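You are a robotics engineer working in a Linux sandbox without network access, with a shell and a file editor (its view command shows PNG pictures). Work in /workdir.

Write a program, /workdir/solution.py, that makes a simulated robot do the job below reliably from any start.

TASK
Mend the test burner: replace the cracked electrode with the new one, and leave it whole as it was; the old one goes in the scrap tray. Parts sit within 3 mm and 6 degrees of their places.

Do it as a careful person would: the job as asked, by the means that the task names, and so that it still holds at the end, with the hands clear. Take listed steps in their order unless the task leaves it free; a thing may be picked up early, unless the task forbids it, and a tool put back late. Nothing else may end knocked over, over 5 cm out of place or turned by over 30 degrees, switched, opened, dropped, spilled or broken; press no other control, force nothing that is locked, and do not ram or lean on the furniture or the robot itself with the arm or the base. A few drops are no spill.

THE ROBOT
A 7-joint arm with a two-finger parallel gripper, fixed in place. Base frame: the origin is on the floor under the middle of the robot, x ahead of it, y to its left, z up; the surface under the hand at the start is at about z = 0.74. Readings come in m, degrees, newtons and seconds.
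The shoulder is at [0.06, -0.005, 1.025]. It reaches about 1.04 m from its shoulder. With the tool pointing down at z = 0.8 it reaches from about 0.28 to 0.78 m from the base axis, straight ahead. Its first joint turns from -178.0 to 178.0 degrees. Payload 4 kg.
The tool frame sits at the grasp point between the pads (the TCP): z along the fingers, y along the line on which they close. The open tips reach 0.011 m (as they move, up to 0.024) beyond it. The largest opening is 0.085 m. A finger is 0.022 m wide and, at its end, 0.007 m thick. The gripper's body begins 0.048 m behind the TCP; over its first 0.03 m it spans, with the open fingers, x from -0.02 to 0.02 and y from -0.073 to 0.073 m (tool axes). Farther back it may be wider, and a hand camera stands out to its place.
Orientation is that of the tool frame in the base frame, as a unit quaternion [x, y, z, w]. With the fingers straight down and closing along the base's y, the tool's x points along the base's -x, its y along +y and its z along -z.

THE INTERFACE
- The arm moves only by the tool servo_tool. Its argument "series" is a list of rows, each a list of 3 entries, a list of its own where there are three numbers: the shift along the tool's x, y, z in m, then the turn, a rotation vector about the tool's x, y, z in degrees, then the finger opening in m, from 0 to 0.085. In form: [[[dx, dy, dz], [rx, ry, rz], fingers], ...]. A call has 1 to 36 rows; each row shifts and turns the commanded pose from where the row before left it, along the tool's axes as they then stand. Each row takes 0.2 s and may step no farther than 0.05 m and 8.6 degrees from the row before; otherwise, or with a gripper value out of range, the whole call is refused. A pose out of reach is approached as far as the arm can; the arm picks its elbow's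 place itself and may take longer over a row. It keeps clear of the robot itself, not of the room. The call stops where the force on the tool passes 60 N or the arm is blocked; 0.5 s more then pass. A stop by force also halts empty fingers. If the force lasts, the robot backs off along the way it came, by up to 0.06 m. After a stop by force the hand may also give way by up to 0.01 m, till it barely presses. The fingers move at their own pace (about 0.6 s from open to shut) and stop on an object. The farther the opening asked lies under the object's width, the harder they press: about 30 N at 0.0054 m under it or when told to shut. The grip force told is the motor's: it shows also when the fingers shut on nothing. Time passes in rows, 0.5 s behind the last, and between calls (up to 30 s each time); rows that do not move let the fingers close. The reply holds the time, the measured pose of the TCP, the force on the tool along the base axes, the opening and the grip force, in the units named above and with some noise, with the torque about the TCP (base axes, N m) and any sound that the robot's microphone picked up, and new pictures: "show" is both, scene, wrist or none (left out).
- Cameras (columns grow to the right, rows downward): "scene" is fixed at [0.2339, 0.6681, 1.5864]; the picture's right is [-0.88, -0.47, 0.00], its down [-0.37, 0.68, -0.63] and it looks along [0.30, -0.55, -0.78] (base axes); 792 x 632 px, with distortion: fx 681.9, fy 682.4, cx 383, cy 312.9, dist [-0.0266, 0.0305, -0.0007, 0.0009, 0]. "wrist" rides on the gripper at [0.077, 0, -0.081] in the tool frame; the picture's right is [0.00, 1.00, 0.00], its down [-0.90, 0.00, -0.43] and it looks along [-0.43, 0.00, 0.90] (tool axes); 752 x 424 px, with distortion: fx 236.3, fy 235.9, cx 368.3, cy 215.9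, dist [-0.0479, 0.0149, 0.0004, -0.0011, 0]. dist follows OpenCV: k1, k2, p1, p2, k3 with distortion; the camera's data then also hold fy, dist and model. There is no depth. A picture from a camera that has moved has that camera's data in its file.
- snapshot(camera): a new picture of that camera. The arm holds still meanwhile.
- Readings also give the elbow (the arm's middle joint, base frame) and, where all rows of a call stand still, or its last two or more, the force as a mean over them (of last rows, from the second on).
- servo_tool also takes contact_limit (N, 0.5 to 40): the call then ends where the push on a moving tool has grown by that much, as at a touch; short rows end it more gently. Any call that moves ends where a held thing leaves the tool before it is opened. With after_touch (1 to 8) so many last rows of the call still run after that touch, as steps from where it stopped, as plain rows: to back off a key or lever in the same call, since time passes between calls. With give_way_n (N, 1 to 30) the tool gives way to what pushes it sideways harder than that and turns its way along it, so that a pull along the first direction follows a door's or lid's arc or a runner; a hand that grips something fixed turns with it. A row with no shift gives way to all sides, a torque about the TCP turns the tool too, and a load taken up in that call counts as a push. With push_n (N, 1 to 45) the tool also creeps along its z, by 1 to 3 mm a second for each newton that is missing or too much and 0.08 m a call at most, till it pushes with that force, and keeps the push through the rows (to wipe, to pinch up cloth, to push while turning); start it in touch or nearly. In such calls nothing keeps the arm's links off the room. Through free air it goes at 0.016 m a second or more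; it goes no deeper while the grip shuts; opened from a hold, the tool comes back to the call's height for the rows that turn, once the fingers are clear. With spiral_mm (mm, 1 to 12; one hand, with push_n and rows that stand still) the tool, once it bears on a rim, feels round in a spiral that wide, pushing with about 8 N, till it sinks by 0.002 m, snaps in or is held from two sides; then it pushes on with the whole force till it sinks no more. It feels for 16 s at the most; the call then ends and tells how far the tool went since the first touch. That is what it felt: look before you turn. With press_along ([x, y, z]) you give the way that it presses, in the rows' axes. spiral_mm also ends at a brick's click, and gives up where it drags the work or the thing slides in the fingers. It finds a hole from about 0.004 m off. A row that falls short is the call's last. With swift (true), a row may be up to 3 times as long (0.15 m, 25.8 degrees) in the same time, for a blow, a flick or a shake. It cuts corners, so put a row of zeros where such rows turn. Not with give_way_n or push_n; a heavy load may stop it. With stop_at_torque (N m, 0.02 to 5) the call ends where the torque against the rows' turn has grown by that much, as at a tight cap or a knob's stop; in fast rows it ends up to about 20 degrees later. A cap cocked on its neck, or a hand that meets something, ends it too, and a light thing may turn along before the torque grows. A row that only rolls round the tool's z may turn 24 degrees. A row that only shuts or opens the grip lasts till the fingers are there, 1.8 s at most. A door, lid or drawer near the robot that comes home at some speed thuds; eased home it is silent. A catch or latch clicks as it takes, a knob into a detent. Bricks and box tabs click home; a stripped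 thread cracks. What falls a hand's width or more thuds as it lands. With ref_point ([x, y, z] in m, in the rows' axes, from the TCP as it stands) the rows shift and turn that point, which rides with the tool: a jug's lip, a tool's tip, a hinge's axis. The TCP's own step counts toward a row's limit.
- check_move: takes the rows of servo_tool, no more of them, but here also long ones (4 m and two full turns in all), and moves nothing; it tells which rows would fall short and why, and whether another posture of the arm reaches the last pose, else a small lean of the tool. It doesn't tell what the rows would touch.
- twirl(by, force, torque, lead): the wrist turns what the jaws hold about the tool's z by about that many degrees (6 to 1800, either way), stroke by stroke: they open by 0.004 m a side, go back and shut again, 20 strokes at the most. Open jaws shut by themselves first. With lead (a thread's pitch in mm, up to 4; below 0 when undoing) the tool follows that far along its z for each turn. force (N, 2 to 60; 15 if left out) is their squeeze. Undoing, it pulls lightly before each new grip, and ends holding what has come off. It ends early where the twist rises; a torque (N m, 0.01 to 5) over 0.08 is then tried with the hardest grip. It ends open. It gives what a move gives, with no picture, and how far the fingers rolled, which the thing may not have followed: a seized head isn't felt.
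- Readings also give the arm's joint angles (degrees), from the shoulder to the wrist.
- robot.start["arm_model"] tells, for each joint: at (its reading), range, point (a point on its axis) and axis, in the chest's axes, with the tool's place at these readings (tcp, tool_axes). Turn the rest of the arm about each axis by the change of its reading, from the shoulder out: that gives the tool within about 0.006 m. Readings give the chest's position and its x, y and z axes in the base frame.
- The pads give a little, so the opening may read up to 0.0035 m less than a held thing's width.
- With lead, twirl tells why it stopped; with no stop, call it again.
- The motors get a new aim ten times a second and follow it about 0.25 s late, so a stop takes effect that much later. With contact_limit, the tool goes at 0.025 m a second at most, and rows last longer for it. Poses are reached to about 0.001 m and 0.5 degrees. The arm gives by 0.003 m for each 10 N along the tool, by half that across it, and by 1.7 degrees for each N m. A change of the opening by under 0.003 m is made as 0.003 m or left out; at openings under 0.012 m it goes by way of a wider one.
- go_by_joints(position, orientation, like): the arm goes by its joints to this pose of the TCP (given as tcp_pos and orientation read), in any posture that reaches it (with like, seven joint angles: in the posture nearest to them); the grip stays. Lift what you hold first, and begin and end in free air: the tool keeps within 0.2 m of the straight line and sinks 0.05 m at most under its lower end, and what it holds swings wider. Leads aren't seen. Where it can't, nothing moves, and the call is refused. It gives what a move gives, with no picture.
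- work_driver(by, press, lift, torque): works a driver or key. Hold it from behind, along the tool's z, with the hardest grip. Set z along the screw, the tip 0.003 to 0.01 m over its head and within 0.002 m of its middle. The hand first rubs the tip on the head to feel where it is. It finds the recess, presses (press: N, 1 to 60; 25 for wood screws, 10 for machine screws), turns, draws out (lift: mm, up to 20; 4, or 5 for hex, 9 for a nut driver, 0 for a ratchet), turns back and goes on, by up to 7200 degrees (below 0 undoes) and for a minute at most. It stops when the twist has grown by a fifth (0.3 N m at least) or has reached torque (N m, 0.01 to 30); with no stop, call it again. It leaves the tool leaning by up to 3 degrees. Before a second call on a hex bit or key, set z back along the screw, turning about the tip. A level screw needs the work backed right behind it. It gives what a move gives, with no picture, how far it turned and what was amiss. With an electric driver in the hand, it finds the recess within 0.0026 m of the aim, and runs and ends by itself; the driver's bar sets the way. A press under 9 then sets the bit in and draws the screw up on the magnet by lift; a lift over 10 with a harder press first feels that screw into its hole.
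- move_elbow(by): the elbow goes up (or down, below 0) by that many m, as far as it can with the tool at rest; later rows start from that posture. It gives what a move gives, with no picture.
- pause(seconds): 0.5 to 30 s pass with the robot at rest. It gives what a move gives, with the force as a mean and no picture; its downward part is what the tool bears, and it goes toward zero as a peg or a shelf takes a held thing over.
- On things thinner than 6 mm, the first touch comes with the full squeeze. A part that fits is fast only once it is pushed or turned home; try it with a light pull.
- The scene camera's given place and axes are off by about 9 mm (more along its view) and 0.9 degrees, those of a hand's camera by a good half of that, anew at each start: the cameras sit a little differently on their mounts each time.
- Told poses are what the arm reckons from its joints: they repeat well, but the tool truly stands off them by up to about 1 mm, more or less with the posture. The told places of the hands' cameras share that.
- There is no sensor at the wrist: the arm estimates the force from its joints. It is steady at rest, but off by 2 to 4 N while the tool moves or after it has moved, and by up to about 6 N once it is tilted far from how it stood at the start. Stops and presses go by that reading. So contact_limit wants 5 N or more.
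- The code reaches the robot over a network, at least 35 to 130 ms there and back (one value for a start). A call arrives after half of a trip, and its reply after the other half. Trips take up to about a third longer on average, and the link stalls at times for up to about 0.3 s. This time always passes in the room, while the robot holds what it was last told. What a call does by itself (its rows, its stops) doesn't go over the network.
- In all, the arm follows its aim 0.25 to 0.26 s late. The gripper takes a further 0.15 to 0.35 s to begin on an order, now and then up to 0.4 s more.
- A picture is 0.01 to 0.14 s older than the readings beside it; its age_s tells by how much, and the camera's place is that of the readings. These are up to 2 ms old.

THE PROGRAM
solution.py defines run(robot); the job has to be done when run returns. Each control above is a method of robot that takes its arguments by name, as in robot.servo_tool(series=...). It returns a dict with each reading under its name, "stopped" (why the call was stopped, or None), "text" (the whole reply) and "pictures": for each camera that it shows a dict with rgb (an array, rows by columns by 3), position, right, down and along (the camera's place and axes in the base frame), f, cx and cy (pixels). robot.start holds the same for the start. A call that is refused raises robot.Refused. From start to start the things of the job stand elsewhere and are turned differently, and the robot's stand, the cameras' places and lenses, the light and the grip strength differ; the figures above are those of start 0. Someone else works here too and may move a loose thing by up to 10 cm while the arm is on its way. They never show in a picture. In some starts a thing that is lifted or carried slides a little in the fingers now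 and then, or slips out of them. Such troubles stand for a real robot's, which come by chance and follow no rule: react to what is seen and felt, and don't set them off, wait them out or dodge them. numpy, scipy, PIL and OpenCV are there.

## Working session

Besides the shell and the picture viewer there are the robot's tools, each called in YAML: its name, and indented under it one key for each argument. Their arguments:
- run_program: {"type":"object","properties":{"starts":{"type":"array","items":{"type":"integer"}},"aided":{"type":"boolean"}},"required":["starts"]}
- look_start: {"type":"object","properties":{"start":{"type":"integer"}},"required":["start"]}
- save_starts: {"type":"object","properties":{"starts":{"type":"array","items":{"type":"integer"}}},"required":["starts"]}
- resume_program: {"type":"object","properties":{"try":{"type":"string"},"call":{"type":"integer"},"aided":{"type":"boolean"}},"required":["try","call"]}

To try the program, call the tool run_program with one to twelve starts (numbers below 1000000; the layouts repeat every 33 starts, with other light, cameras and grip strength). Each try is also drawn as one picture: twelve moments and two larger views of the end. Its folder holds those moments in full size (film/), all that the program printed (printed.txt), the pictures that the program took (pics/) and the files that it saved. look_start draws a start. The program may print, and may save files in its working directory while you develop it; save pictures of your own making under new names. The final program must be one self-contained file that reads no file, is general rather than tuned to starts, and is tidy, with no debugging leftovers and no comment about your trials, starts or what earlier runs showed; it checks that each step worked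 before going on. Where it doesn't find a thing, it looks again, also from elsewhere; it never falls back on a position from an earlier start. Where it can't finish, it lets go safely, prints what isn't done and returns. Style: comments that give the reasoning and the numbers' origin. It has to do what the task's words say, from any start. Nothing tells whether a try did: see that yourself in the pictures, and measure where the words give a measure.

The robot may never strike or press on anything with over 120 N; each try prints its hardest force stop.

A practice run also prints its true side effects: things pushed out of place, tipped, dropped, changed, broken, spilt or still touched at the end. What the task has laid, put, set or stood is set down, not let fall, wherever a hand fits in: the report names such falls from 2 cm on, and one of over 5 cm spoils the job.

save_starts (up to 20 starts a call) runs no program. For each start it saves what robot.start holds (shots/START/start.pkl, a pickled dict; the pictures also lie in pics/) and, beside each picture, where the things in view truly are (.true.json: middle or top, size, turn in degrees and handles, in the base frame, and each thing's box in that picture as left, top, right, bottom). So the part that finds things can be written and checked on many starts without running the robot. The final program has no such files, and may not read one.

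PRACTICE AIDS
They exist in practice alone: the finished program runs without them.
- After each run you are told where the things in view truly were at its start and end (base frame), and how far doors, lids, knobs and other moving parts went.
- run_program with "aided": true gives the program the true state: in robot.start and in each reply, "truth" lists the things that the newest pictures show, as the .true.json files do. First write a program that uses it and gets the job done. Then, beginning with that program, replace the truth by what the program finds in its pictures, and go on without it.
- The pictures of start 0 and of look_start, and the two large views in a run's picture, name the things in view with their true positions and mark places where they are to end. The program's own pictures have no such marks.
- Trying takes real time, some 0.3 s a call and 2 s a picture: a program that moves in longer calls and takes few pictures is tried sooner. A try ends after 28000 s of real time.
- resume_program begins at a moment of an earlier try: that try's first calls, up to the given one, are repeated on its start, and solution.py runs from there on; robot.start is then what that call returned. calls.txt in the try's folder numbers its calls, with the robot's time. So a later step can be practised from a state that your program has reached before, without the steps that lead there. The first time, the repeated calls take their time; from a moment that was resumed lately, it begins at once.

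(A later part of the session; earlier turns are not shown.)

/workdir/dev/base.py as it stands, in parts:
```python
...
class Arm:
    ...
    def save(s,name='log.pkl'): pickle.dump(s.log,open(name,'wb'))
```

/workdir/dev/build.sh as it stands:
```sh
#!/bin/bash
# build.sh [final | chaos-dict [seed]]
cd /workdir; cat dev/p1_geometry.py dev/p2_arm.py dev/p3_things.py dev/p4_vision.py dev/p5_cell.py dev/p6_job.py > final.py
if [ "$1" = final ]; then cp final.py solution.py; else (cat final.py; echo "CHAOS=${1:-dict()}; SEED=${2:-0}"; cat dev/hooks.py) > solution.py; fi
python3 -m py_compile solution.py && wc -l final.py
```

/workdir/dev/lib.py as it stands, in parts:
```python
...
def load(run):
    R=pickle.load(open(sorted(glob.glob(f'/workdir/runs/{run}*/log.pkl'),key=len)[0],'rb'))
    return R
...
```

View /workdir/pics/z.png

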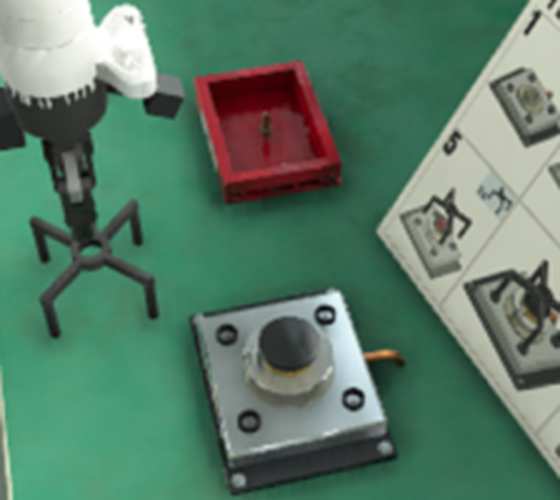

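run_program:
  starts: [64,65,66,67,68,69,70,71,72,73,74,75]
  aided: false

```text
start 64: the program ran to its end; ended at 425 s after 192 calls; force stops 0; side effects: none; picture: runs/041_start64/film.png
truly, at the start (base frame, m): new electrode middle [0.334, 0.472, 0.759], turned -126.0 degrees; flame crown middle [0.439, 0.509, 0.789], turned -135.0 degrees; enamel cap middle [0.438, 0.509, 0.807], turned -45.0 degrees; pan support middle [0.438, 0.509, 0.801], turned -45.0 degrees; cracked electrode middle [0.416, 0.487, 0.792], turned -45.0 degrees; scrap tray top [0.262, 0.757, 0.746], turned -45.0 degrees
truly, at the end (base frame, m): new electrode middle [0.417, 0.487, 0.792], turned -126.0 degrees; flame crown middle [0.439, 0.509, 0.789], turned -134.0 degrees; enamel cap middle [0.438, 0.509, 0.807], turned -46.0 degrees; pan support middle [0.439, 0.509, 0.801], turned -45.0 degrees; electrode board middle [0.615, 0.403, 0.749], turned -45.0 degrees; leaflet middle [0.612, 0.79, 0.873], turned -42.0 degrees; scrap tray middle [0.262, 0.757, 0.757], turned -45.0 degrees
The burner is whole again with the new electrode; the old one is in the scrap tray.

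start 65: the program ran to its end; ended at 427 s after 194 calls; force stops 0; side effects: none; picture: runs/041_start65/film.png
truly, at the start (base frame, m): new electrode middle [0.477, -0.061, 0.759], turned -160.0 degrees; flame crown middle [0.52, 0.1, 0.789], turned 180.0 degrees; enamel cap middle [0.52, 0.1, 0.807], turned -90.0 degrees; pan support middle [0.52, 0.1, 0.801], turned -90.0 degrees; cracked electrode middle [0.489, 0.1, 0.792], turned -90.0 degrees; scrap tray top [0.57, 0.4, 0.746], turned -90.0 degrees; electrode board middle [0.57, -0.1, 0.749], turned -90.0 degrees; leaflet middle [0.794, 0.105, 0.873], turned -83.0 degrees
truly, at the end (base frame, m): new electrode middle [0.489, 0.101, 0.792], turned -155.0 degrees; flame crown middle [0.52, 0.1, 0.789], turned -179.0 degrees; enamel cap middle [0.519, 0.1, 0.807], turned -90.0 degrees; pan support middle [0.52, 0.1, 0.801], turned -90.0 degrees; cracked electrode middle [0.57, 0.4, 0.765], turned -90.0 degrees; scrap tray top [0.57, 0.4, 0.746], turned -90.0 degrees; leaflet middle [0.794, 0.105, 0.873], turned -83.0 degrees; electrode board middle [0.57, -0.1, 0.749], turned -90.0 degrees; scrap tray middle [0.57, 0.4, 0.757], turned -90.0 degrees
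The burner is whole again with the new electrode; the old one is in the scrap tray.

start 66: the program ran to its end; ended at 426 s after 195 calls; force stops 0; side effects: none; picture: runs/041_start66/film.png
truly, at the start (base frame, m): new electrode middle [0.46, -0.109, 0.759], turned 10.0 degrees; flame crown middle [0.52, 0.15, 0.789], turned 180.0 degrees; enamel cap middle [0.52, 0.15, 0.807], turned -90.0 degrees; pan support middle [0.52, 0.15, 0.801], turned -90.0 degrees; cracked electrode middle [0.489, 0.15, 0.792], turned -90.0 degrees; scrap tray top [0.57, 0.45, 0.746], turned -90.0 degrees; electrode board middle [0.57, -0.05, 0.749], turned -90.0 degrees
truly, at the end (base frame, m): new electrode middle [0.49, 0.15, 0.792], turned 9.0 degrees; flame crown middle [0.52, 0.15, 0.789], turned 179.0 degrees; enamel cap middle [0.52, 0.149, 0.807], turned -90.0 degrees; pan support middle [0.521, 0.15, 0.801], turned -90.0 degrees; cracked electrode middle [0.57, 0.451, 0.765], turned -70.0 degrees; scrap tray top [0.57, 0.45, 0.746], turned -90.0 degrees; electrode board middle [0.57, -0.05, 0.749], turned -90.0 degrees; leaflet middle [0.798, 0.268, 0.873], turned -101.0 degrees; scrap tray middle [0.57, 0.45, 0.757], turned -90.0 degrees
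The burner is whole again with the new electrode; the old one is in the scrap tray.

start 67: the program ran to its end; ended at 432 s after 195 calls; force stops 0; side effects: none; picture: runs/041_start67/film.png
truly, at the start (base frame, m): new electrode middle [0.487, 0.45, 0.759], turned 65.0 degrees; flame crown middle [0.333, 0.474, 0.789], turned -135.0 degrees; enamel cap middle [0.332, 0.474, 0.807], turned -45.0 degrees; pan support middle [0.332, 0.474, 0.801], turned -45.0 degrees; cracked electrode middle [0.311, 0.452, 0.792], turned -45.0 degrees; scrap tray top [0.156, 0.721, 0.746], turned -45.0 degrees; electrode board middle [0.509, 0.368, 0.749], turned -45.0 degrees; leaflet middle [0.46, 0.704, 0.873], turned -53.0 degrees; scrap tray middle [0.156, 0.721, 0.757], turned -45.0 degrees
truly, at the end (base frame, m): new electrode middle [0.311, 0.452, 0.792], turned 70.0 degrees; flame crown middle [0.333, 0.474, 0.789], turned -136.0 degrees; enamel cap middle [0.332, 0.473, 0.807], turned -45.0 degrees; pan support middle [0.333, 0.474, 0.801], turned -45.0 degrees; cracked electrode middle [0.155, 0.722, 0.765], turned -65.0 degrees; scrap tray top [0.156, 0.721, 0.746], turned -45.0 degrees; leaflet middle [0.46, 0.704, 0.873], turned -53.0 degrees; electrode board middle [0.509, 0.368, 0.749], turned -45.0 degrees; scrap tray middle [0.156, 0.721, 0.757], turned -45.0 degrees
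The burner is whole again with the new electrode; the old one is in the scrap tray.

start 68: the program ran to its end; ended at 444 s after 210 calls; force stops 0; side effects: none; picture: runs/041_start68/film.png
truly, at the start (base frame, m): new electrode middle [0.526, 0.464, 0.759], turned -70.0 degrees; flame crown middle [0.368, 0.439, 0.789], turned -135.0 degrees; enamel cap middle [0.368, 0.438, 0.807], turned -45.0 degrees; pan support middle [0.368, 0.438, 0.801], turned -45.0 degrees; cracked electrode middle [0.346, 0.416, 0.792], turned -45.0 degrees; scrap tray top [0.191, 0.686, 0.746], turned -45.0 degrees; electrode board middle [0.544, 0.332, 0.749], turned -45.0 degrees
truly, at the end (base frame, m): new electrode middle [0.345, 0.417, 0.792], turned -67.0 degrees; flame crown middle [0.367, 0.439, 0.789], turned -136.0 degrees; enamel cap middle [0.366, 0.438, 0.807], turned -45.0 degrees; pan support middle [0.367, 0.439, 0.801], turned -45.0 degrees; cracked electrode middle [0.191, 0.688, 0.765], turned 15.0 degrees; scrap tray top [0.191, 0.686, 0.746], turned -45.0 degrees; electrode board middle [0.544, 0.332, 0.749], turned -45.0 degrees; leaflet middle [0.64, 0.585, 0.873], turned -34.0 degrees; scrap tray middle [0.191, 0.686, 0.757], turned -45.0 degrees
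Trying again: the arm was stopped: stopped in row 8: the held thing left the tool; the commanded pose is now the measured one.
The burner is whole again with the new electrode; the old one is in the scrap tray.

start 69: the program ran to its end; ended at 499 s after 235 calls; force stops 0; side effects: none; picture: runs/041_start69/film.png
truly, at the start (base frame, m): new electrode middle [0.566, 0.219, 0.759], turned -61.0 degrees; flame crown middle [0.403, 0.403, 0.789], turned -135.0 degrees; enamel cap middle [0.403, 0.403, 0.807], turned -45.0 degrees; pan support middle [0.403, 0.403, 0.801], turned -45.0 degrees; cracked electrode middle [0.381, 0.381, 0.792], turned -45.0 degrees; scrap tray top [0.226, 0.65, 0.746], turned -45.0 degrees; electrode board middle [0.58, 0.297, 0.749], turned -45.0 degrees
truly, at the end (base frame, m): new electrode middle [0.381, 0.381, 0.792], turned -59.0 degrees; flame crown middle [0.403, 0.403, 0.789], turned -136.0 degrees; enamel cap middle [0.402, 0.403, 0.807], turned -45.0 degrees; pan support middle [0.403, 0.403, 0.801], turned -45.0 degrees; cracked electrode middle [0.226, 0.65, 0.765], turned -45.0 degrees; scrap tray top [0.226, 0.651, 0.746], turned -45.0 degrees; electrode board middle [0.58, 0.297, 0.749], turned -45.0 degrees; leaflet middle [0.54, 0.664, 0.873], turned -33.0 degrees; scrap tray middle [0.226, 0.651, 0.757], turned -45.0 degrees
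Trying again: the arm was stopped: stopped in row 8: the held thing left the tool; the commanded pose is now the measured one.
The burner is whole again with the new electrode; the old one is in the scrap tray.

start 70: the program ran to its end; ended at 423 s after 196 calls; force stops 0; side effects: none; picture: runs/041_start70/film.png
truly, at the start (base frame, m): new electrode middle [0.471, 0.262, 0.759], turned -141.0 degrees; flame crown middle [0.403, 0.403, 0.789], turned -135.0 degrees; enamel cap middle [0.403, 0.403, 0.807], turned -45.0 degrees; pan support middle [0.403, 0.403, 0.801], turned -45.0 degrees; cracked electrode middle [0.381, 0.381, 0.792], turned -45.0 degrees; scrap tray top [0.226, 0.651, 0.746], turned -45.0 degrees; electrode board middle [0.58, 0.297, 0.749], turned -45.0 degrees; scrap tray middle [0.226, 0.651, 0.757], turned -45.0 degrees; leaflet middle [0.645, 0.527, 0.873], turned -38.0 degrees
truly, at the end (base frame, m): new electrode middle [0.38, 0.381, 0.792], turned -135.0 degrees; flame crown middle [0.403, 0.403, 0.789], turned -138.0 degrees; enamel cap middle [0.403, 0.403, 0.807], turned -45.0 degrees; pan support middle [0.403, 0.403, 0.801], turned -45.0 degrees; cracked electrode middle [0.226, 0.65, 0.765], turned -45.0 degrees; scrap tray top [0.226, 0.651, 0.746], turned -45.0 degrees; leaflet middle [0.645, 0.527, 0.873], turned -38.0 degrees; electrode board middle [0.58, 0.297, 0.749], turned -45.0 degrees; scrap tray middle [0.226, 0.651, 0.757], turned -45.0 degrees
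The burner is whole again with the new electrode; the old one is in the scrap tray.

start 71: the program ran to its end; ended at 433 s after 192 calls; force stops 0; side effects: none; picture: runs/041_start71/film.png
truly, at the start (base frame, m): new electrode middle [0.536, 0.36, 0.759], turned 140.0 degrees; flame crown middle [0.439, 0.438, 0.789], turned -135.0 degrees; enamel cap middle [0.438, 0.438, 0.807], turned -45.0 degrees; pan support middle [0.438, 0.438, 0.801], turned -45.0 degrees; cracked electrode middle [0.417, 0.416, 0.792], turned -45.0 degrees; scrap tray top [0.262, 0.686, 0.746], turned -45.0 degrees; electrode board middle [0.615, 0.332, 0.749], turned -45.0 degrees
truly, at the end (base frame, m): new electrode middle [0.416, 0.416, 0.792], turned 141.0 degrees; flame crown middle [0.439, 0.438, 0.789], turned -133.0 degrees; enamel cap middle [0.439, 0.437, 0.807], turned -44.0 degrees; pan support middle [0.439, 0.438, 0.801], turned -45.0 degrees; cracked electrode middle [0.261, 0.686, 0.765], turned -5.0 degrees; scrap tray top [0.262, 0.686, 0.746], turned -45.0 degrees; electrode board middle [0.615, 0.332, 0.749], turned -45.0 degrees; leaflet middle [0.688, 0.566, 0.873], turned -40.0 degrees; scrap tray middle [0.262, 0.686, 0.757], turned -45.0 degrees
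The burner is whole again with the new electrode; the old one is in the scrap tray.

start 72: the program ran to its end; ended at 441 s after 195 calls; force stops 0; side effects: none; picture: runs/041_start72/film.png
truly, at the start (base frame, m): new electrode middle [0.263, 0.435, 0.759], turned -120.0 degrees; flame crown middle [0.368, 0.438, 0.789], turned -135.0 degrees; enamel cap middle [0.368, 0.438, 0.807], turned -45.0 degrees; pan support middle [0.368, 0.438, 0.801], turned -45.0 degrees; cracked electrode middle [0.346, 0.416, 0.792], turned -45.0 degrees; scrap tray top [0.191, 0.686, 0.746], turned -45.0 degrees; scrap tray middle [0.191, 0.686, 0.757], turned -45.0 degrees
truly, at the end (base frame, m): new electrode middle [0.345, 0.417, 0.792], turned -120.0 degrees; flame crown middle [0.368, 0.439, 0.789], turned -138.0 degrees; enamel cap middle [0.367, 0.439, 0.807], turned -45.0 degrees; pan support middle [0.367, 0.438, 0.801], turned -45.0 degrees; cracked electrode middle [0.19, 0.686, 0.765], turned 15.0 degrees; scrap tray top [0.191, 0.686, 0.746], turned -45.0 degrees; electrode board middle [0.545, 0.332, 0.749], turned -45.0 degrees; leaflet middle [0.52, 0.673, 0.873], turned -34.0 degrees; scrap tray middle [0.191, 0.686, 0.757], turned -45.0 degrees
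The burner is whole again with the new electrode; the old one is in the scrap tray.

start 73: the program ran to its end; ended at 424 s after 192 calls; force stops 0; side effects: none; picture: runs/041_start73/film.png
truly, at the start (base frame, m): new electrode middle [0.459, 0.527, 0.759], turned 128.0 degrees; flame crown middle [0.368, 0.509, 0.789], turned -135.0 degrees; enamel cap middle [0.368, 0.509, 0.807], turned -45.0 degrees; pan support middle [0.368, 0.509, 0.801], turned -45.0 degrees; cracked electrode middle [0.346, 0.487, 0.792], turned -45.0 degrees; scrap tray top [0.191, 0.757, 0.746], turned -45.0 degrees; electrode board middle [0.545, 0.403, 0.749], turned -45.0 degrees
truly, at the end (base frame, m): new electrode middle [0.347, 0.487, 0.792], turned 127.0 degrees; flame crown middle [0.368, 0.509, 0.789], turned -133.0 degrees; enamel cap middle [0.368, 0.508, 0.807], turned -45.0 degrees; pan support middle [0.368, 0.509, 0.801], turned -45.0 degrees; cracked electrode middle [0.191, 0.756, 0.765], turned -85.0 degrees; scrap tray top [0.191, 0.757, 0.746], turned -45.0 degrees; leaflet middle [0.603, 0.652, 0.873], turned -42.0 degrees; electrode board middle [0.545, 0.403, 0.749], turned -45.0 degrees; scrap tray middle [0.191, 0.757, 0.757], turned -45.0 degrees
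The burner is whole again with the new electrode; the old one is in the scrap tray.

start 74: the program ran to its end; ended at 428 s after 193 calls; force stops 0; side effects: none; picture: runs/041_start74/film.png
truly, at the start (base frame, m): new electrode middle [0.656, -0.034, 0.767], turned -37.0 degrees; flame crown middle [0.62, 0.05, 0.789], turned 180.0 degrees; enamel cap middle [0.62, 0.05, 0.807], turned -90.0 degrees; pan support middle [0.62, 0.05, 0.801], turned -90.0 degrees; cracked electrode middle [0.589, 0.05, 0.792], turned -90.0 degrees; scrap tray top [0.67, 0.35, 0.746], turned -90.0 degrees; electrode board middle [0.67, -0.15, 0.749], turned -90.0 degrees
truly, at the end (base frame, m): new electrode middle [0.589, 0.049, 0.792], turned -37.0 degrees; flame crown middle [0.62, 0.05, 0.789], turned -177.0 degrees; enamel cap middle [0.621, 0.05, 0.807], turned -90.0 degrees; pan support middle [0.621, 0.051, 0.801], turned -90.0 degrees; cracked electrode middle [0.672, 0.351, 0.765], turned -90.0 degrees; scrap tray top [0.67, 0.35, 0.746], turned -90.0 degrees; leaflet middle [0.867, 0.025, 0.873], turned -102.0 degrees; electrode board middle [0.67, -0.15, 0.749], turned -90.0 degrees; scrap tray middle [0.67, 0.35, 0.757], turned -90.0 degrees
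The burner is whole again with the new electrode; the old one is in the scrap tray.

start 75: the program ran to its end; ended at 437 s after 196 calls; force stops 0; side effects: none; picture: runs/041_start75/film.png
truly, at the start (base frame, m): new electrode middle [0.571, 0.345, 0.759], turned -94.0 degrees; flame crown middle [0.333, 0.545, 0.789], turned -135.0 degrees; enamel cap middle [0.332, 0.544, 0.807], turned -45.0 degrees; pan support middle [0.332, 0.544, 0.801], turned -45.0 degrees; cracked electrode middle [0.311, 0.522, 0.792], turned -45.0 degrees; scrap tray top [0.156, 0.792, 0.746], turned -45.0 degrees; scrap tray middle [0.156, 0.792, 0.757], turned -45.0 degrees
truly, at the end (base frame, m): new electrode middle [0.31, 0.523, 0.792], turned -79.0 degrees; flame crown middle [0.333, 0.545, 0.789], turned -137.0 degrees; enamel cap middle [0.333, 0.544, 0.807], turned -45.0 degrees; pan support middle [0.332, 0.544, 0.801], turned -45.0 degrees; cracked electrode middle [0.155, 0.792, 0.765], turned -85.0 degrees; scrap tray top [0.156, 0.792, 0.746], turned -45.0 degrees; leaflet middle [0.588, 0.628, 0.873], turned -42.0 degrees; electrode board middle [0.509, 0.438, 0.749], turned -45.0 degrees; scrap tray middle [0.156, 0.792, 0.757], turned -45.0 degrees
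The burner is whole again with the new electrode; the old one is in the scrap tray.
```

save_starts:
  starts: [100,101,102,103,104,105,106,107,108,109,110,111,112,113,114,115,116,117,118,119]

```text
shots/100: start.pkl, pics/000_scene.true.json, pics/000_wrist.true.json
shots/101: start.pkl, pics/000_scene.true.json, pics/000_wrist.true.json
shots/102: start.pkl, pics/000_scene.true.json, pics/000_wrist.true.json
shots/103: start.pkl, pics/000_scene.true.json, pics/000_wrist.true.json
shots/104: start.pkl, pics/000_scene.true.json, pics/000_wrist.true.json
shots/105: start.pkl, pics/000_scene.true.json, pics/000_wrist.true.json
shots/106: start.pkl, pics/000_scene.true.json, pics/000_wrist.true.json
shots/107: start.pkl, pics/000_scene.true.json, pics/000_wrist.true.json
shots/108: start.pkl, pics/000_scene.true.json, pics/000_wrist.true.json
shots/109: start.pkl, pics/000_scene.true.json, pics/000_wrist.true.json
shots/110: start.pkl, pics/000_scene.true.json, pics/000_wrist.true.json
shots/111: start.pkl, pics/000_scene.true.json, pics/000_wrist.true.json
shots/112: start.pkl, pics/000_scene.true.json, pics/000_wrist.true.json
shots/113: start.pkl, pics/000_scene.true.json, pics/000_wrist.true.json
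shots/114: start.pkl, pics/000_scene.true.json, pics/000_wrist.true.json
shots/115: start.pkl, pics/000_scene.true.json, pics/000_wrist.true.json
shots/116: start.pkl, pics/000_scene.true.json, pics/000_wrist.true.json
shots/117: start.pkl, pics/000_scene.true.json, pics/000_wrist.true.json
shots/118: start.pkl, pics/000_scene.true.json, pics/000_wrist.true.json
shots/119: start.pkl, pics/000_scene.true.json, pics/000_wrist.true.json
```

```bash
cd /workdir; python3 - <<'E'
from PIL import Image
import glob
f=sorted(glob.glob('runs/041_start64/film/*.png'))[10]; print(f)
a=Image.open(f); w,h=a.size
a.crop((int(w*.2),int(h*.15),int(w*.75),int(h*.85))).resize((int(w*.55*1.6),int(h*.7*1.6)),Image.LANCZOS).save('pics/z.png')
E
```

```text
runs/041_start64/film/10_366s.png
```

View /workdir/pics/z.png

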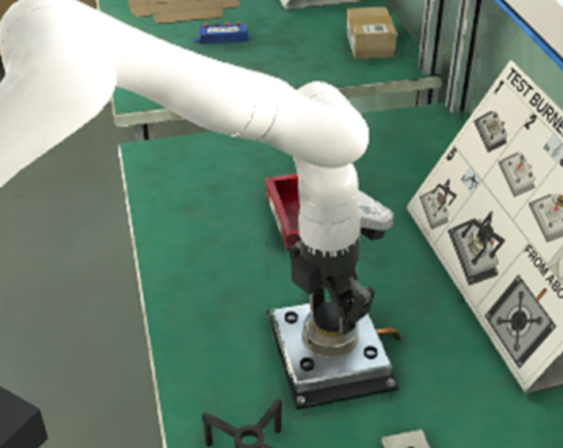

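```bash
cd /workdir; python3 - <<'E'
from PIL import Image
import glob,json,numpy as np
best=[]
for f in sorted(glob.glob('runs/041_start64/pics/*_wrist.json')):
    d=json.load(open(f)); p=np.array([0.262,0.757,0.76])-d['position']; z=p@d['along']
    u,v=d['cx']+d['f']*(p@d['right'])/z,d['cy']+d['f']*(p@d['down'])/z
    if z>0 and 60<u<690 and 40<v<330: best.append((f,u,v,z))
print([(b[0][-14:-11],round(b[3],2)) for b in best])
out=Image.new('RGB',(900,300))
near=[b for b in best if b[3]<0.2]
for k,(f,u,v,z) in enumerate([near[-1],best[-2],best[-1]]):
    r=18/z; out.paste(Image.open(f[:-4]+'png').crop((u-r,v-r,u+r,v+r)).resize((300,300),Image.LANCZOS),(300*k,0)); print(f)
out.save('pics/z.png')
E
```

```text
[('000', np.float64(0.41)), ('005', np.float64(0.29)), ('024', np.float64(0.22)), ('079', np.float64(0.16)), ('117', np.float64(0.17)), ('126', np.float64(0.18)), ('128', np.float64(0.17))]
runs/041_start64/pics/128_wrist.json
runs/041_start64/pics/126_wrist.json
runs/041_start64/pics/128_wrist.json
```

View /workdir/pics/z.png

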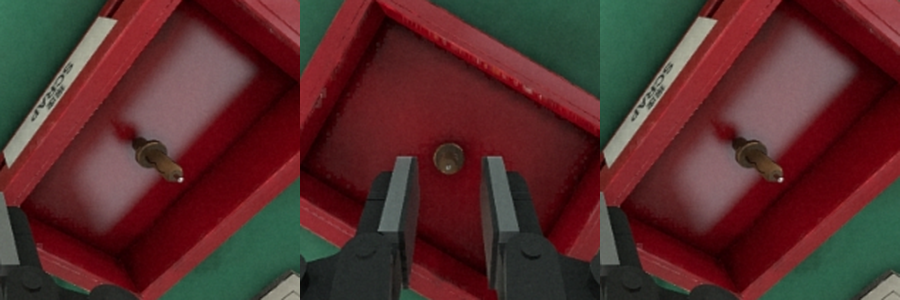

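save_starts:
  starts: [120,121,122,123,124,125,126,127,128,129,130,131,132,133,134,135,136,137,138,139]

```text
shots/120: start.pkl, pics/000_scene.true.json, pics/000_wrist.true.json
shots/121: start.pkl, pics/000_scene.true.json, pics/000_wrist.true.json
shots/122: start.pkl, pics/000_scene.true.json, pics/000_wrist.true.json
shots/123: start.pkl, pics/000_scene.true.json, pics/000_wrist.true.json
shots/124: start.pkl, pics/000_scene.true.json, pics/000_wrist.true.json
shots/125: start.pkl, pics/000_scene.true.json, pics/000_wrist.true.json
shots/126: start.pkl, pics/000_scene.true.json, pics/000_wrist.true.json
shots/127: start.pkl, pics/000_scene.true.json, pics/000_wrist.true.json
shots/128: start.pkl, pics/000_scene.true.json, pics/000_wrist.true.json
shots/129: start.pkl, pics/000_scene.true.json, pics/000_wrist.true.json
shots/130: start.pkl, pics/000_scene.true.json, pics/000_wrist.true.json
shots/131: start.pkl, pics/000_scene.true.json, pics/000_wrist.true.json
shots/132: start.pkl, pics/000_scene.true.json, pics/000_wrist.true.json
shots/133: start.pkl, pics/000_scene.true.json, pics/000_wrist.true.json
shots/134: start.pkl, pics/000_scene.true.json, pics/000_wrist.true.json
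shots/135: start.pkl, pics/000_scene.true.json, pics/000_wrist.true.json
shots/136: start.pkl, pics/000_scene.true.json, pics/000_wrist.true.json
shots/137: start.pkl, pics/000_scene.true.json, pics/000_wrist.true.json
shots/138: start.pkl, pics/000_scene.true.json, pics/000_wrist.true.json
shots/139: start.pkl, pics/000_scene.true.json, pics/000_wrist.true.json
```

save_starts:
  starts: [140,141,142,143,144,145,146,147,148,149,150,151,152,153,154,155,156,157,158,159]

```text
shots/140: start.pkl, pics/000_scene.true.json, pics/000_wrist.true.json
shots/141: start.pkl, pics/000_scene.true.json, pics/000_wrist.true.json
shots/142: start.pkl, pics/000_scene.true.json, pics/000_wrist.true.json
shots/143: start.pkl, pics/000_scene.true.json, pics/000_wrist.true.json
shots/144: start.pkl, pics/000_scene.true.json, pics/000_wrist.true.json
shots/145: start.pkl, pics/000_scene.true.json, pics/000_wrist.true.json
shots/146: start.pkl, pics/000_scene.true.json, pics/000_wrist.true.json
shots/147: start.pkl, pics/000_scene.true.json, pics/000_wrist.true.json
shots/148: start.pkl, pics/000_scene.true.json, pics/000_wrist.true.json
shots/149: start.pkl, pics/000_scene.true.json, pics/000_wrist.true.json
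shots/150: start.pkl, pics/000_scene.true.json, pics/000_wrist.true.json
shots/151: start.pkl, pics/000_scene.true.json, pics/000_wrist.true.json
shots/152: start.pkl, pics/000_scene.true.json, pics/000_wrist.true.json
shots/153: start.pkl, pics/000_scene.true.json, pics/000_wrist.true.json
shots/154: start.pkl, pics/000_scene.true.json, pics/000_wrist.true.json
shots/155: start.pkl, pics/000_scene.true.json, pics/000_wrist.true.json
shots/156: start.pkl, pics/000_scene.true.json, pics/000_wrist.true.json
shots/157: start.pkl, pics/000_scene.true.json, pics/000_wrist.true.json
shots/158: start.pkl, pics/000_scene.true.json, pics/000_wrist.true.json
shots/159: start.pkl, pics/000_scene.true.json, pics/000_wrist.true.json
```

save_starts:
  starts: [160,161,162,163,164,165,166,167,168,169,170,171,172,173,174,175,176,177,178,179]

```text
shots/160: start.pkl, pics/000_scene.true.json, pics/000_wrist.true.json
shots/161: start.pkl, pics/000_scene.true.json, pics/000_wrist.true.json
shots/162: start.pkl, pics/000_scene.true.json, pics/000_wrist.true.json
shots/163: start.pkl, pics/000_scene.true.json, pics/000_wrist.true.json
shots/164: start.pkl, pics/000_scene.true.json, pics/000_wrist.true.json
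shots/165: start.pkl, pics/000_scene.true.json, pics/000_wrist.true.json
shots/166: start.pkl, pics/000_scene.true.json, pics/000_wrist.true.json
shots/167: start.pkl, pics/000_scene.true.json, pics/000_wrist.true.json
shots/168: start.pkl, pics/000_scene.true.json, pics/000_wrist.true.json
shots/169: start.pkl, pics/000_scene.true.json, pics/000_wrist.true.json
shots/170: start.pkl, pics/000_scene.true.json, pics/000_wrist.true.json
shots/171: start.pkl, pics/000_scene.true.json, pics/000_wrist.true.json
shots/172: start.pkl, pics/000_scene.true.json, pics/000_wrist.true.json
shots/173: start.pkl, pics/000_scene.true.json, pics/000_wrist.true.json
shots/174: start.pkl, pics/000_scene.true.json, pics/000_wrist.true.json
shots/175: start.pkl, pics/000_scene.true.json, pics/000_wrist.true.json
shots/176: start.pkl, pics/000_scene.true.json, pics/000_wrist.true.json
shots/177: start.pkl, pics/000_scene.true.json, pics/000_wrist.true.json
shots/178: start.pkl, pics/000_scene.true.json, pics/000_wrist.true.json
shots/179: start.pkl, pics/000_scene.true.json, pics/000_wrist.true.json
```

```bash
cd /workdir; cat > dev/spread.py <<'E'
import glob,json,numpy as np,cv2,sys
rows=[]
for d in glob.glob('/workdir/shots/*'):
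    n=int(d.split('/')[-1]); th={}
    for f in glob.glob(d+'/pics/*.true.json'):
        j=json.load(open(f)); L=j if isinstance(j,list) else j.get('things',j)
        for t in L:
            if 'centre' in t: th[t['name']]=t
    if 'new electrode' not in th or 'pan support' not in th: print(n,'missing',list(th)); continue
    s=th['pan support']; a=np.radians(s['yaw']+90); R=np.array([[np.cos(a),np.sin(a)],[-np.sin(a),np.cos(a)]])
    e=th['new electrode']; uv=R@(np.array(e['centre'][:2])-s['centre'][:2])*1000
    lf=th.get('leaflet'); 
    rows.append((n,*uv,e['centre'][2],e.get('tilt'),np.hypot(e['centre'][0]-.06,e['centre'][1])))
im=np.full((620,760,3),255,np.uint8); P=lambda u,v:(int(200-v*1.5),int(310-u*1.5))
for (u0,v0,u1,v1) in ((-68,-91,68,91),(-65,-69,65,69),(22,-235,78,-165)): cv2.rectangle(im,P(u0,v0),P(u1,v1),(150,150,150),1)
for n,u,v,z,t,r in rows:
    c=(0,0,255) if z<0.755 or (t or 0)>5 else (255,0,0) if z>0.762 else (0,120,0) if n>=100 else (190,190,190)
    cv2.circle(im,P(u,v),3,c,-1)
    if n>=100 or z!=0.759: cv2.putText(im,str(n),P(u+2,v-2),0,0.33,c,1)
cv2.imwrite('/workdir/pics/z.png',im)
print([(n,round(u),round(v),z,t,round(r,2)) for n,u,v,z,t,r in sorted(rows) if abs(z-0.759)>0.002 or r>0.72 or r<0.34])
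E
python3 dev/spread.py | sed 's/np.float64//g'
```

```text
[(8, 36, -84, 0.767, 0, (0.6)), (10, 190, -278, 0.759, 0, (0.8)), (19, 4, -136, 0.747, 101, (0.58)), (107, 36, -84, 0.767, 0, (0.6)), (109, 190, -278, 0.759, 0, (0.8)), (118, 4, -136, 0.747, 101, (0.58)), (140, 36, -84, 0.767, 0, (0.6)), (142, 190, -278, 0.759, 0, (0.8)), (151, 4, -136, 0.747, 101, (0.58)), (173, 36, -84, 0.767, 0, (0.6)), (175, 190, -278, 0.759, 0, (0.8))]
```

View /workdir/pics/z.png

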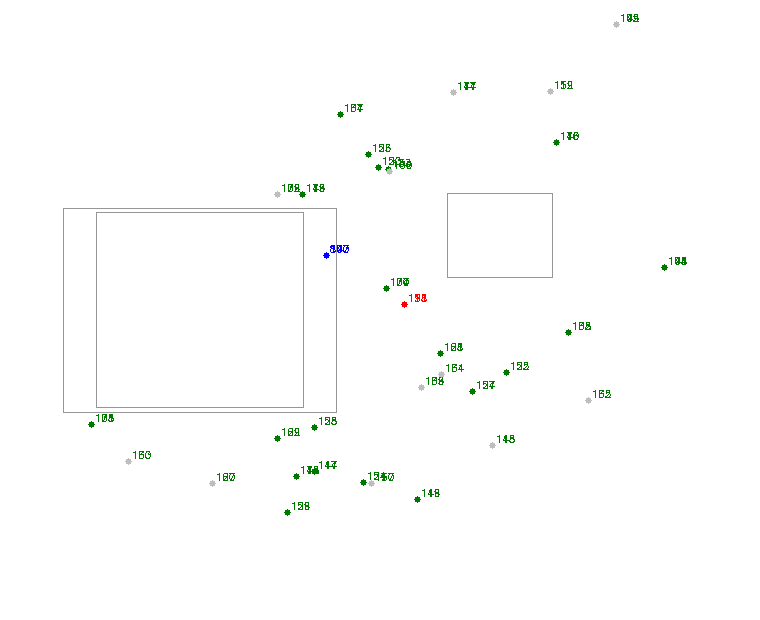

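run_program:
  starts: [76,77,78,79,80,81,82,83,84,118,140,175]
  aided: false

```text
start 76: the program ran to its end; ended at 509 s after 226 calls; force stops 0; side effects: none; picture: runs/046_start76/film.png
truly, at the start (base frame, m): new electrode middle [0.769, 0.376, 0.759], turned -62.0 degrees; flame crown middle [0.439, 0.438, 0.789], turned -135.0 degrees; enamel cap middle [0.438, 0.438, 0.807], turned -45.0 degrees; pan support middle [0.438, 0.438, 0.801], turned -45.0 degrees; cracked electrode middle [0.417, 0.416, 0.792], turned -45.0 degrees; scrap tray top [0.262, 0.686, 0.746], turned -45.0 degrees; electrode board middle [0.615, 0.332, 0.749], turned -45.0 degrees
truly, at the end (base frame, m): new electrode middle [0.416, 0.417, 0.792], turned -111.0 degrees; flame crown middle [0.439, 0.438, 0.789], turned -139.0 degrees; enamel cap middle [0.439, 0.438, 0.807], turned -45.0 degrees; pan support middle [0.438, 0.438, 0.801], turned -45.0 degrees; cracked electrode middle [0.261, 0.685, 0.765], turned -5.0 degrees; scrap tray top [0.262, 0.686, 0.746], turned -45.0 degrees; electrode board middle [0.615, 0.332, 0.749], turned -45.0 degrees; leaflet middle [0.595, 0.685, 0.873], turned -38.0 degrees; scrap tray middle [0.262, 0.686, 0.757], turned -45.0 degrees
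Trying again: the new electrode is not where it was set down.
The burner is whole again with the new electrode; the old one is in the scrap tray.

start 77: the program ran to its end; ended at 442 s after 193 calls; force stops 0; side effects: none; picture: runs/046_start77/film.png
truly, at the start (base frame, m): new electrode middle [0.685, 0.349, 0.759], turned 11.0 degrees; flame crown middle [0.439, 0.438, 0.789], turned -135.0 degrees; enamel cap middle [0.438, 0.438, 0.807], turned -45.0 degrees; pan support middle [0.438, 0.438, 0.801], turned -45.0 degrees; cracked electrode middle [0.417, 0.416, 0.792], turned -45.0 degrees; scrap tray top [0.262, 0.686, 0.746], turned -45.0 degrees; scrap tray middle [0.262, 0.686, 0.757], turned -45.0 degrees
truly, at the end (base frame, m): new electrode middle [0.417, 0.416, 0.792], turned 13.0 degrees; flame crown middle [0.438, 0.438, 0.789], turned -135.0 degrees; enamel cap middle [0.438, 0.438, 0.807], turned -45.0 degrees; pan support middle [0.439, 0.438, 0.801], turned -45.0 degrees; cracked electrode middle [0.262, 0.685, 0.765], turned -45.0 degrees; scrap tray top [0.262, 0.686, 0.746], turned -45.0 degrees; electrode board middle [0.615, 0.332, 0.749], turned -45.0 degrees; leaflet middle [0.709, 0.588, 0.873], turned -39.0 degrees; scrap tray middle [0.262, 0.686, 0.757], turned -45.0 degrees
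The burner is whole again with the new electrode; the old one is in the scrap tray.

start 78: the program ran to its end; ended at 432 s after 193 calls; force stops 0; side effects: none; picture: runs/046_start78/film.png
truly, at the start (base frame, m): new electrode middle [0.665, -0.169, 0.759], turned 97.0 degrees; flame crown middle [0.52, 0.0, 0.789], turned 180.0 degrees; enamel cap middle [0.52, 0.0, 0.807], turned -90.0 degrees; pan support middle [0.52, 0.0, 0.801], turned -90.0 degrees; cracked electrode middle [0.489, 0.0, 0.792], turned -90.0 degrees; scrap tray top [0.57, 0.3, 0.746], turned -90.0 degrees; scrap tray middle [0.57, 0.3, 0.757], turned -90.0 degrees
truly, at the end (base frame, m): new electrode middle [0.489, 0.0, 0.792], turned 101.0 degrees; flame crown middle [0.52, 0.0, 0.789], turned -178.0 degrees; enamel cap middle [0.52, 0.0, 0.807], turned -90.0 degrees; pan support middle [0.52, 0.001, 0.801], turned -90.0 degrees; cracked electrode middle [0.569, 0.301, 0.765], turned -90.0 degrees; scrap tray top [0.57, 0.3, 0.746], turned -90.0 degrees; electrode board middle [0.57, -0.2, 0.749], turned -90.0 degrees; leaflet middle [0.803, 0.128, 0.873], turned -92.0 degrees; scrap tray middle [0.57, 0.3, 0.757], turned -90.0 degrees
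The burner is whole again with the new electrode; the old one is in the scrap tray.

start 79: the program ran to its end; ended at 479 s after 212 calls; force stops 0; side effects: none; picture: runs/046_start79/film.png
truly, at the start (base frame, m): new electrode middle [0.409, -0.064, 0.759], turned -122.0 degrees; flame crown middle [0.52, 0.0, 0.789], turned 180.0 degrees; enamel cap middle [0.52, 0.0, 0.807], turned -90.0 degrees; pan support middle [0.52, 0.0, 0.801], turned -90.0 degrees; cracked electrode middle [0.489, 0.0, 0.792], turned -90.0 degrees; scrap tray top [0.57, 0.3, 0.746], turned -90.0 degrees; scrap tray middle [0.57, 0.3, 0.757], turned -90.0 degrees
truly, at the end (base frame, m): new electrode middle [0.488, 0.0, 0.792], turned -118.0 degrees; flame crown middle [0.52, 0.0, 0.789], turned -180.0 degrees; enamel cap middle [0.52, -0.001, 0.807], turned -90.0 degrees; pan support middle [0.52, 0.0, 0.801], turned -90.0 degrees; cracked electrode middle [0.57, 0.3, 0.765], turned -90.0 degrees; scrap tray top [0.57, 0.3, 0.746], turned -90.0 degrees; leaflet middle [0.738, -0.105, 0.873], turned -95.0 degrees; electrode board middle [0.57, -0.2, 0.749], turned -90.0 degrees; scrap tray middle [0.57, 0.3, 0.757], turned -90.0 degrees
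Trying again: the arm was stopped: stopped in row 4: the held thing left the tool; the commanded pose is now the measured one.
The burner is whole again with the new electrode; the old one is in the scrap tray.

start 80: the program ran to its end; ended at 455 s after 207 calls; force stops 0; side effects: none; picture: runs/046_start80/film.png
truly, at the start (base frame, m): new electrode middle [0.597, 0.132, 0.759], turned -71.0 degrees; flame crown middle [0.52, 0.2, 0.789], turned 180.0 degrees; enamel cap middle [0.52, 0.2, 0.807], turned -90.0 degrees; pan support middle [0.52, 0.2, 0.801], turned -90.0 degrees; cracked electrode middle [0.489, 0.2, 0.792], turned -90.0 degrees; scrap tray top [0.57, 0.5, 0.746], turned -90.0 degrees; electrode board middle [0.57, 0.0, 0.749], turned -90.0 degrees; leaflet middle [0.804, 0.151, 0.873], turned -102.0 degrees
truly, at the end (base frame, m): new electrode middle [0.489, 0.199, 0.792], turned -71.0 degrees; flame crown middle [0.521, 0.2, 0.789], turned 180.0 degrees; enamel cap middle [0.52, 0.199, 0.807], turned -90.0 degrees; pan support middle [0.52, 0.2, 0.801], turned -90.0 degrees; cracked electrode middle [0.57, 0.5, 0.765], turned -130.0 degrees; scrap tray top [0.57, 0.5, 0.746], turned -90.0 degrees; electrode board middle [0.57, 0.0, 0.749], turned -90.0 degrees; leaflet middle [0.804, 0.151, 0.873], turned -102.0 degrees; scrap tray middle [0.57, 0.5, 0.757], turned -90.0 degrees
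The burner is whole again with the new electrode; the old one is in the scrap tray.

start 81: the program ran to its end; ended at 436 s after 192 calls; force stops 0; side effects: none; picture: runs/046_start81/film.png
truly, at the start (base frame, m): new electrode middle [0.417, 0.379, 0.759], turned 100.0 degrees; flame crown middle [0.439, 0.509, 0.789], turned -135.0 degrees; enamel cap middle [0.439, 0.509, 0.807], turned -45.0 degrees; pan support middle [0.439, 0.509, 0.801], turned -45.0 degrees; cracked electrode middle [0.417, 0.487, 0.792], turned -45.0 degrees; scrap tray top [0.262, 0.757, 0.746], turned -45.0 degrees
truly, at the end (base frame, m): new electrode middle [0.417, 0.487, 0.792], turned 104.0 degrees; flame crown middle [0.439, 0.509, 0.789], turned -135.0 degrees; enamel cap middle [0.439, 0.509, 0.807], turned -45.0 degrees; pan support middle [0.438, 0.509, 0.801], turned -45.0 degrees; cracked electrode middle [0.263, 0.759, 0.765], turned 15.0 degrees; scrap tray top [0.262, 0.757, 0.746], turned -45.0 degrees; electrode board middle [0.615, 0.403, 0.749], turned -45.0 degrees; leaflet middle [0.638, 0.712, 0.873], turned -49.0 degrees; scrap tray middle [0.262, 0.757, 0.757], turned -45.0 degrees
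The burner is whole again with the new electrode; the old one is in the scrap tray.

start 82: the program ran to its end; ended at 416 s after 192 calls; force stops 0; side effects: none; picture: runs/046_start82/film.png
truly, at the start (base frame, m): new electrode middle [0.43, 0.005, 0.759], turned 119.0 degrees; flame crown middle [0.52, 0.2, 0.789], turned 180.0 degrees; enamel cap middle [0.52, 0.2, 0.807], turned -90.0 degrees; pan support middle [0.52, 0.2, 0.801], turned -90.0 degrees; cracked electrode middle [0.489, 0.2, 0.792], turned -90.0 degrees; scrap tray top [0.57, 0.5, 0.746], turned -90.0 degrees; scrap tray middle [0.57, 0.5, 0.757], turned -90.0 degrees
truly, at the end (base frame, m): new electrode middle [0.489, 0.201, 0.792], turned 120.0 degrees; flame crown middle [0.52, 0.2, 0.789], turned 177.0 degrees; enamel cap middle [0.52, 0.2, 0.807], turned -90.0 degrees; pan support middle [0.52, 0.2, 0.801], turned -90.0 degrees; electrode board middle [0.57, 0.0, 0.749], turned -90.0 degrees; leaflet middle [0.81, 0.151, 0.873], turned -77.0 degrees; scrap tray middle [0.57, 0.5, 0.757], turned -90.0 degrees
The burner is whole again with the new electrode; the old one is in the scrap tray.

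start 83: the program ran to its end; ended at 436 s after 193 calls; force stops 0; side effects: none; picture: runs/046_start83/film.png
truly, at the start (base frame, m): new electrode middle [0.31, 0.317, 0.759], turned -145.0 degrees; flame crown middle [0.297, 0.509, 0.789], turned -135.0 degrees; enamel cap middle [0.297, 0.509, 0.807], turned -45.0 degrees; pan support middle [0.297, 0.509, 0.801], turned -45.0 degrees; cracked electrode middle [0.275, 0.487, 0.792], turned -45.0 degrees; scrap tray top [0.12, 0.757, 0.746], turned -45.0 degrees
truly, at the end (base frame, m): new electrode middle [0.275, 0.487, 0.792], turned -140.0 degrees; flame crown middle [0.297, 0.509, 0.789], turned -136.0 degrees; enamel cap middle [0.297, 0.509, 0.807], turned -45.0 degrees; pan support middle [0.296, 0.509, 0.801], turned -45.0 degrees; cracked electrode middle [0.12, 0.757, 0.765], turned -65.0 degrees; scrap tray top [0.12, 0.757, 0.746], turned -45.0 degrees; leaflet middle [0.511, 0.667, 0.873], turned -57.0 degrees; electrode board middle [0.474, 0.403, 0.749], turned -45.0 degrees; scrap tray middle [0.12, 0.757, 0.757], turned -45.0 degrees
The burner is whole again with the new electrode; the old one is in the scrap tray.

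start 84: the program ran to its end; ended at 424 s after 194 calls; force stops 0; side effects: none; picture: runs/046_start84/film.png
truly, at the start (base frame, m): new electrode middle [0.331, 0.381, 0.759], turned 142.0 degrees; flame crown middle [0.333, 0.545, 0.789], turned -135.0 degrees; enamel cap middle [0.332, 0.544, 0.807], turned -45.0 degrees; pan support middle [0.332, 0.544, 0.801], turned -45.0 degrees; cracked electrode middle [0.311, 0.522, 0.792], turned -45.0 degrees; scrap tray top [0.156, 0.792, 0.746], turned -45.0 degrees
truly, at the end (base frame, m): new electrode middle [0.311, 0.523, 0.792], turned 136.0 degrees; flame crown middle [0.333, 0.544, 0.789], turned -135.0 degrees; enamel cap middle [0.333, 0.544, 0.807], turned -45.0 degrees; pan support middle [0.333, 0.545, 0.801], turned -45.0 degrees; cracked electrode middle [0.155, 0.793, 0.765], turned -84.0 degrees; scrap tray top [0.156, 0.792, 0.746], turned -45.0 degrees; leaflet middle [0.41, 0.784, 0.873], turned -46.0 degrees; electrode board middle [0.509, 0.438, 0.749], turned -45.0 degrees; scrap tray middle [0.156, 0.792, 0.757], turned -45.0 degrees
The burner is whole again with the new electrode; the old one is in the scrap tray.

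start 118: the program ran to its end; ended at 439 s after 197 calls; force stops 0; side effects: none; picture: runs/046_start118/film.png
truly, at the start (base frame, m): new electrode middle [0.502, 0.38, 0.747], turned -123.0 degrees; flame crown middle [0.403, 0.474, 0.789], turned -135.0 degrees; enamel cap middle [0.403, 0.474, 0.807], turned -45.0 degrees; pan support middle [0.403, 0.474, 0.801], turned -45.0 degrees; cracked electrode middle [0.381, 0.452, 0.792], turned -45.0 degrees; scrap tray top [0.226, 0.721, 0.746], turned -45.0 degrees; electrode board middle [0.58, 0.368, 0.749], turned -45.0 degrees
truly, at the end (base frame, m): new electrode middle [0.381, 0.452, 0.792], turned 3.0 degrees; flame crown middle [0.404, 0.474, 0.789], turned -136.0 degrees; enamel cap middle [0.403, 0.474, 0.807], turned -45.0 degrees; pan support middle [0.402, 0.473, 0.801], turned -45.0 degrees; cracked electrode middle [0.227, 0.722, 0.765], turned 15.0 degrees; scrap tray top [0.226, 0.721, 0.746], turned -45.0 degrees; leaflet middle [0.609, 0.636, 0.873], turned -32.0 degrees; electrode board middle [0.58, 0.368, 0.749], turned -45.0 degrees; scrap tray middle [0.226, 0.721, 0.757], turned -45.0 degrees
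The burner is whole again with the new electrode; the old one is in the scrap tray.

start 140: the program ran to its end; ended at 499 s after 229 calls; force stops 0; side effects: none; picture: runs/046_start140/film.png
truly, at the start (base frame, m): new electrode middle [0.656, -0.034, 0.767], turned -37.0 degrees; flame crown middle [0.62, 0.05, 0.789], turned 180.0 degrees; enamel cap middle [0.62, 0.05, 0.807], turned -90.0 degrees; pan support middle [0.62, 0.05, 0.801], turned -90.0 degrees; cracked electrode middle [0.589, 0.05, 0.792], turned -90.0 degrees; scrap tray top [0.67, 0.35, 0.746], turned -90.0 degrees; electrode board middle [0.67, -0.15, 0.749], turned -90.0 degrees; leaflet middle [0.867, 0.025, 0.873], turned -102.0 degrees
truly, at the end (base frame, m): new electrode middle [0.59, 0.05, 0.792], turned -38.0 degrees; flame crown middle [0.62, 0.049, 0.789], turned 180.0 degrees; enamel cap middle [0.62, 0.05, 0.807], turned -65.0 degrees; pan support middle [0.621, 0.05, 0.801], turned -90.0 degrees; cracked electrode middle [0.67, 0.35, 0.765], turned -91.0 degrees; scrap tray top [0.67, 0.35, 0.746], turned -90.0 degrees; leaflet middle [0.867, 0.025, 0.873], turned -102.0 degrees; electrode board middle [0.67, -0.15, 0.749], turned -90.0 degrees; scrap tray middle [0.67, 0.35, 0.757], turned -90.0 degrees
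Trying again: the arm was stopped: stopped in row 8: the held thing left the tool; the commanded pose is now the measured one.
Trying again: the arm was stopped: stopped in row 9: the held thing left the tool; the commanded pose is now the measured one.
The burner is whole again with the new electrode; the old one is in the scrap tray.

start 175: the program ran to its end; ended at 512 s after 233 calls; force stops 0; side effects: none; picture: runs/046_start175/film.png
truly, at the start (base frame, m): new electrode middle [0.769, 0.376, 0.759], turned -62.0 degrees; flame crown middle [0.439, 0.439, 0.789], turned -135.0 degrees; enamel cap middle [0.438, 0.438, 0.807], turned -45.0 degrees; pan support middle [0.438, 0.438, 0.801], turned -45.0 degrees; cracked electrode middle [0.416, 0.416, 0.792], turned -45.0 degrees; scrap tray top [0.262, 0.686, 0.746], turned -45.0 degrees
truly, at the end (base frame, m): new electrode middle [0.417, 0.417, 0.792], turned -70.0 degrees; flame crown middle [0.438, 0.438, 0.789], turned -136.0 degrees; enamel cap middle [0.438, 0.438, 0.807], turned -45.0 degrees; pan support middle [0.439, 0.439, 0.801], turned -45.0 degrees; cracked electrode middle [0.262, 0.687, 0.765], turned -45.0 degrees; scrap tray top [0.262, 0.686, 0.746], turned -45.0 degrees; electrode board middle [0.615, 0.332, 0.749], turned -45.0 degrees; leaflet middle [0.595, 0.685, 0.873], turned -38.0 degrees; scrap tray middle [0.262, 0.686, 0.757], turned -45.0 degrees
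Trying again: the new electrode has left the fingers.
The burner is whole again with the new electrode; the old one is in the scrap tray.
```

```bash
cd /workdir; cd dev; ./build.sh; ls ../runs/046_start76/pics | grep png | tr '\n' ' ' | sed 's/_wrist.png//g'; grep -l "" ../runs/*start{10,43}/log.txt | while read f; do echo $f; grep -A22 "TRANSFER new" $f | grep -v measure | cut -c1-170 | head -16; done | tail -36
```

```text
1810 final.py
000_scene.png 000 005 009 014 017 020 023 025 030 032 038 040 043 051 054 057 059 064 066 069 077 079 083 085 090 092 095 103 105 108 110 114 117 119 127 130 133 136 140 142 145 152 155 159 161 165 167 171 173 177 184 187 190 192 196 198 203 210 213 216 218 222 224 227 234 236 240 242 246 248 250 258 260 ../runs/014_start10/log.txt
 233.1 c97  p34    === TRANSFER new electrode on_seat cpu=57
 233.1 c97  p34     plan rel yaw=182 lean=20 aside=-0.0 depth=8.0 strain=0.90
 233.1 c97  p34     pick
 249.5 c106 p37     place
 262.1 c111 p39      lower to uvz=[-30.78   0.32  32.69] yaw=-75.0 tilt=0.1
 267.0 c113 p39      lowered: off goal [-0.15 -0.03  0.27] force [-0.8 -0.6  6.3]
 271.5 c115 p39     inspect
 277.1 c118 p41    === TRANSFER flame crown on_seat cpu=59
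 277.1 c118 p41     plan rel yaw=277 lean=0 aside=-0.0 depth=5.0 strain=0.60
 277.1 c118 p41     pick
 291.5 c128 p44     place
../runs/028_start43/log.txt
 254.6 c101 p36    === TRANSFER new electrode on_seat cpu=68
 254.6 c101 p36     plan w=8 rel yaw=182 lean=25 aside=-0.0 depth=8.0 strain=0.75
 254.6 c101 p36     pick
 269.9 c109 p39      grip new electrode [39]  uvz=[ 188.84 -278.87    0.19] yaw=-45.0 tilt=0.1 inhand waist=[ 0.3  -0.   15.99] gap=0.008  ERR=[-0.15  0.56 -0.09] true ya
 271.5 c110 p39     place
 272.3 c111 p40      grip new electrode [40]  uvz=[ 188.54 -278.74    7.49] yaw=-45.0 tilt=0.1 inhand waist=[ 0.3  -0.   15.99] gap=0.008  ERR=[-0.45  0.43  0.21] true ya
 278.0 c112 p40       CHAOS drop new electrode uvz=[ 24.24 -70.35  42.01] yaw=-67.6 tilt=0.7
 280.0 c113 p40       SETBACK travel chaos drop
 280.0 c113 p40    free_hand
 282.1 c114 p40    LOCATE new electrode
 290.6 c118 p42     choose new electrode True uvz=[ 24.21 -70.28  30.03] yaw=-45.1 tilt=0.0  ERR=[-0.07  0.35  0.75] true yaw=-87.0 tilt=0
 290.6 c118 p42    === TRANSFER new electrode on_seat cpu=76
 290.6 c118 p42     plan w=8 rel yaw=205 lean=0 aside=-0.0 depth=8.0 strain=0.51
 290.6 c118 p42     pick
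 308.8 c127 p45      grip new electrode [45]  uvz=[ 24.21 -69.73  30.12] yaw=-67.6 tilt=0.1 inhand waist=[ 0.66  0.   16.69] gap=0.008  ERR=[-0.46  0.76 -0.16] true yaw=-
 310.8 c128 p45     place
```

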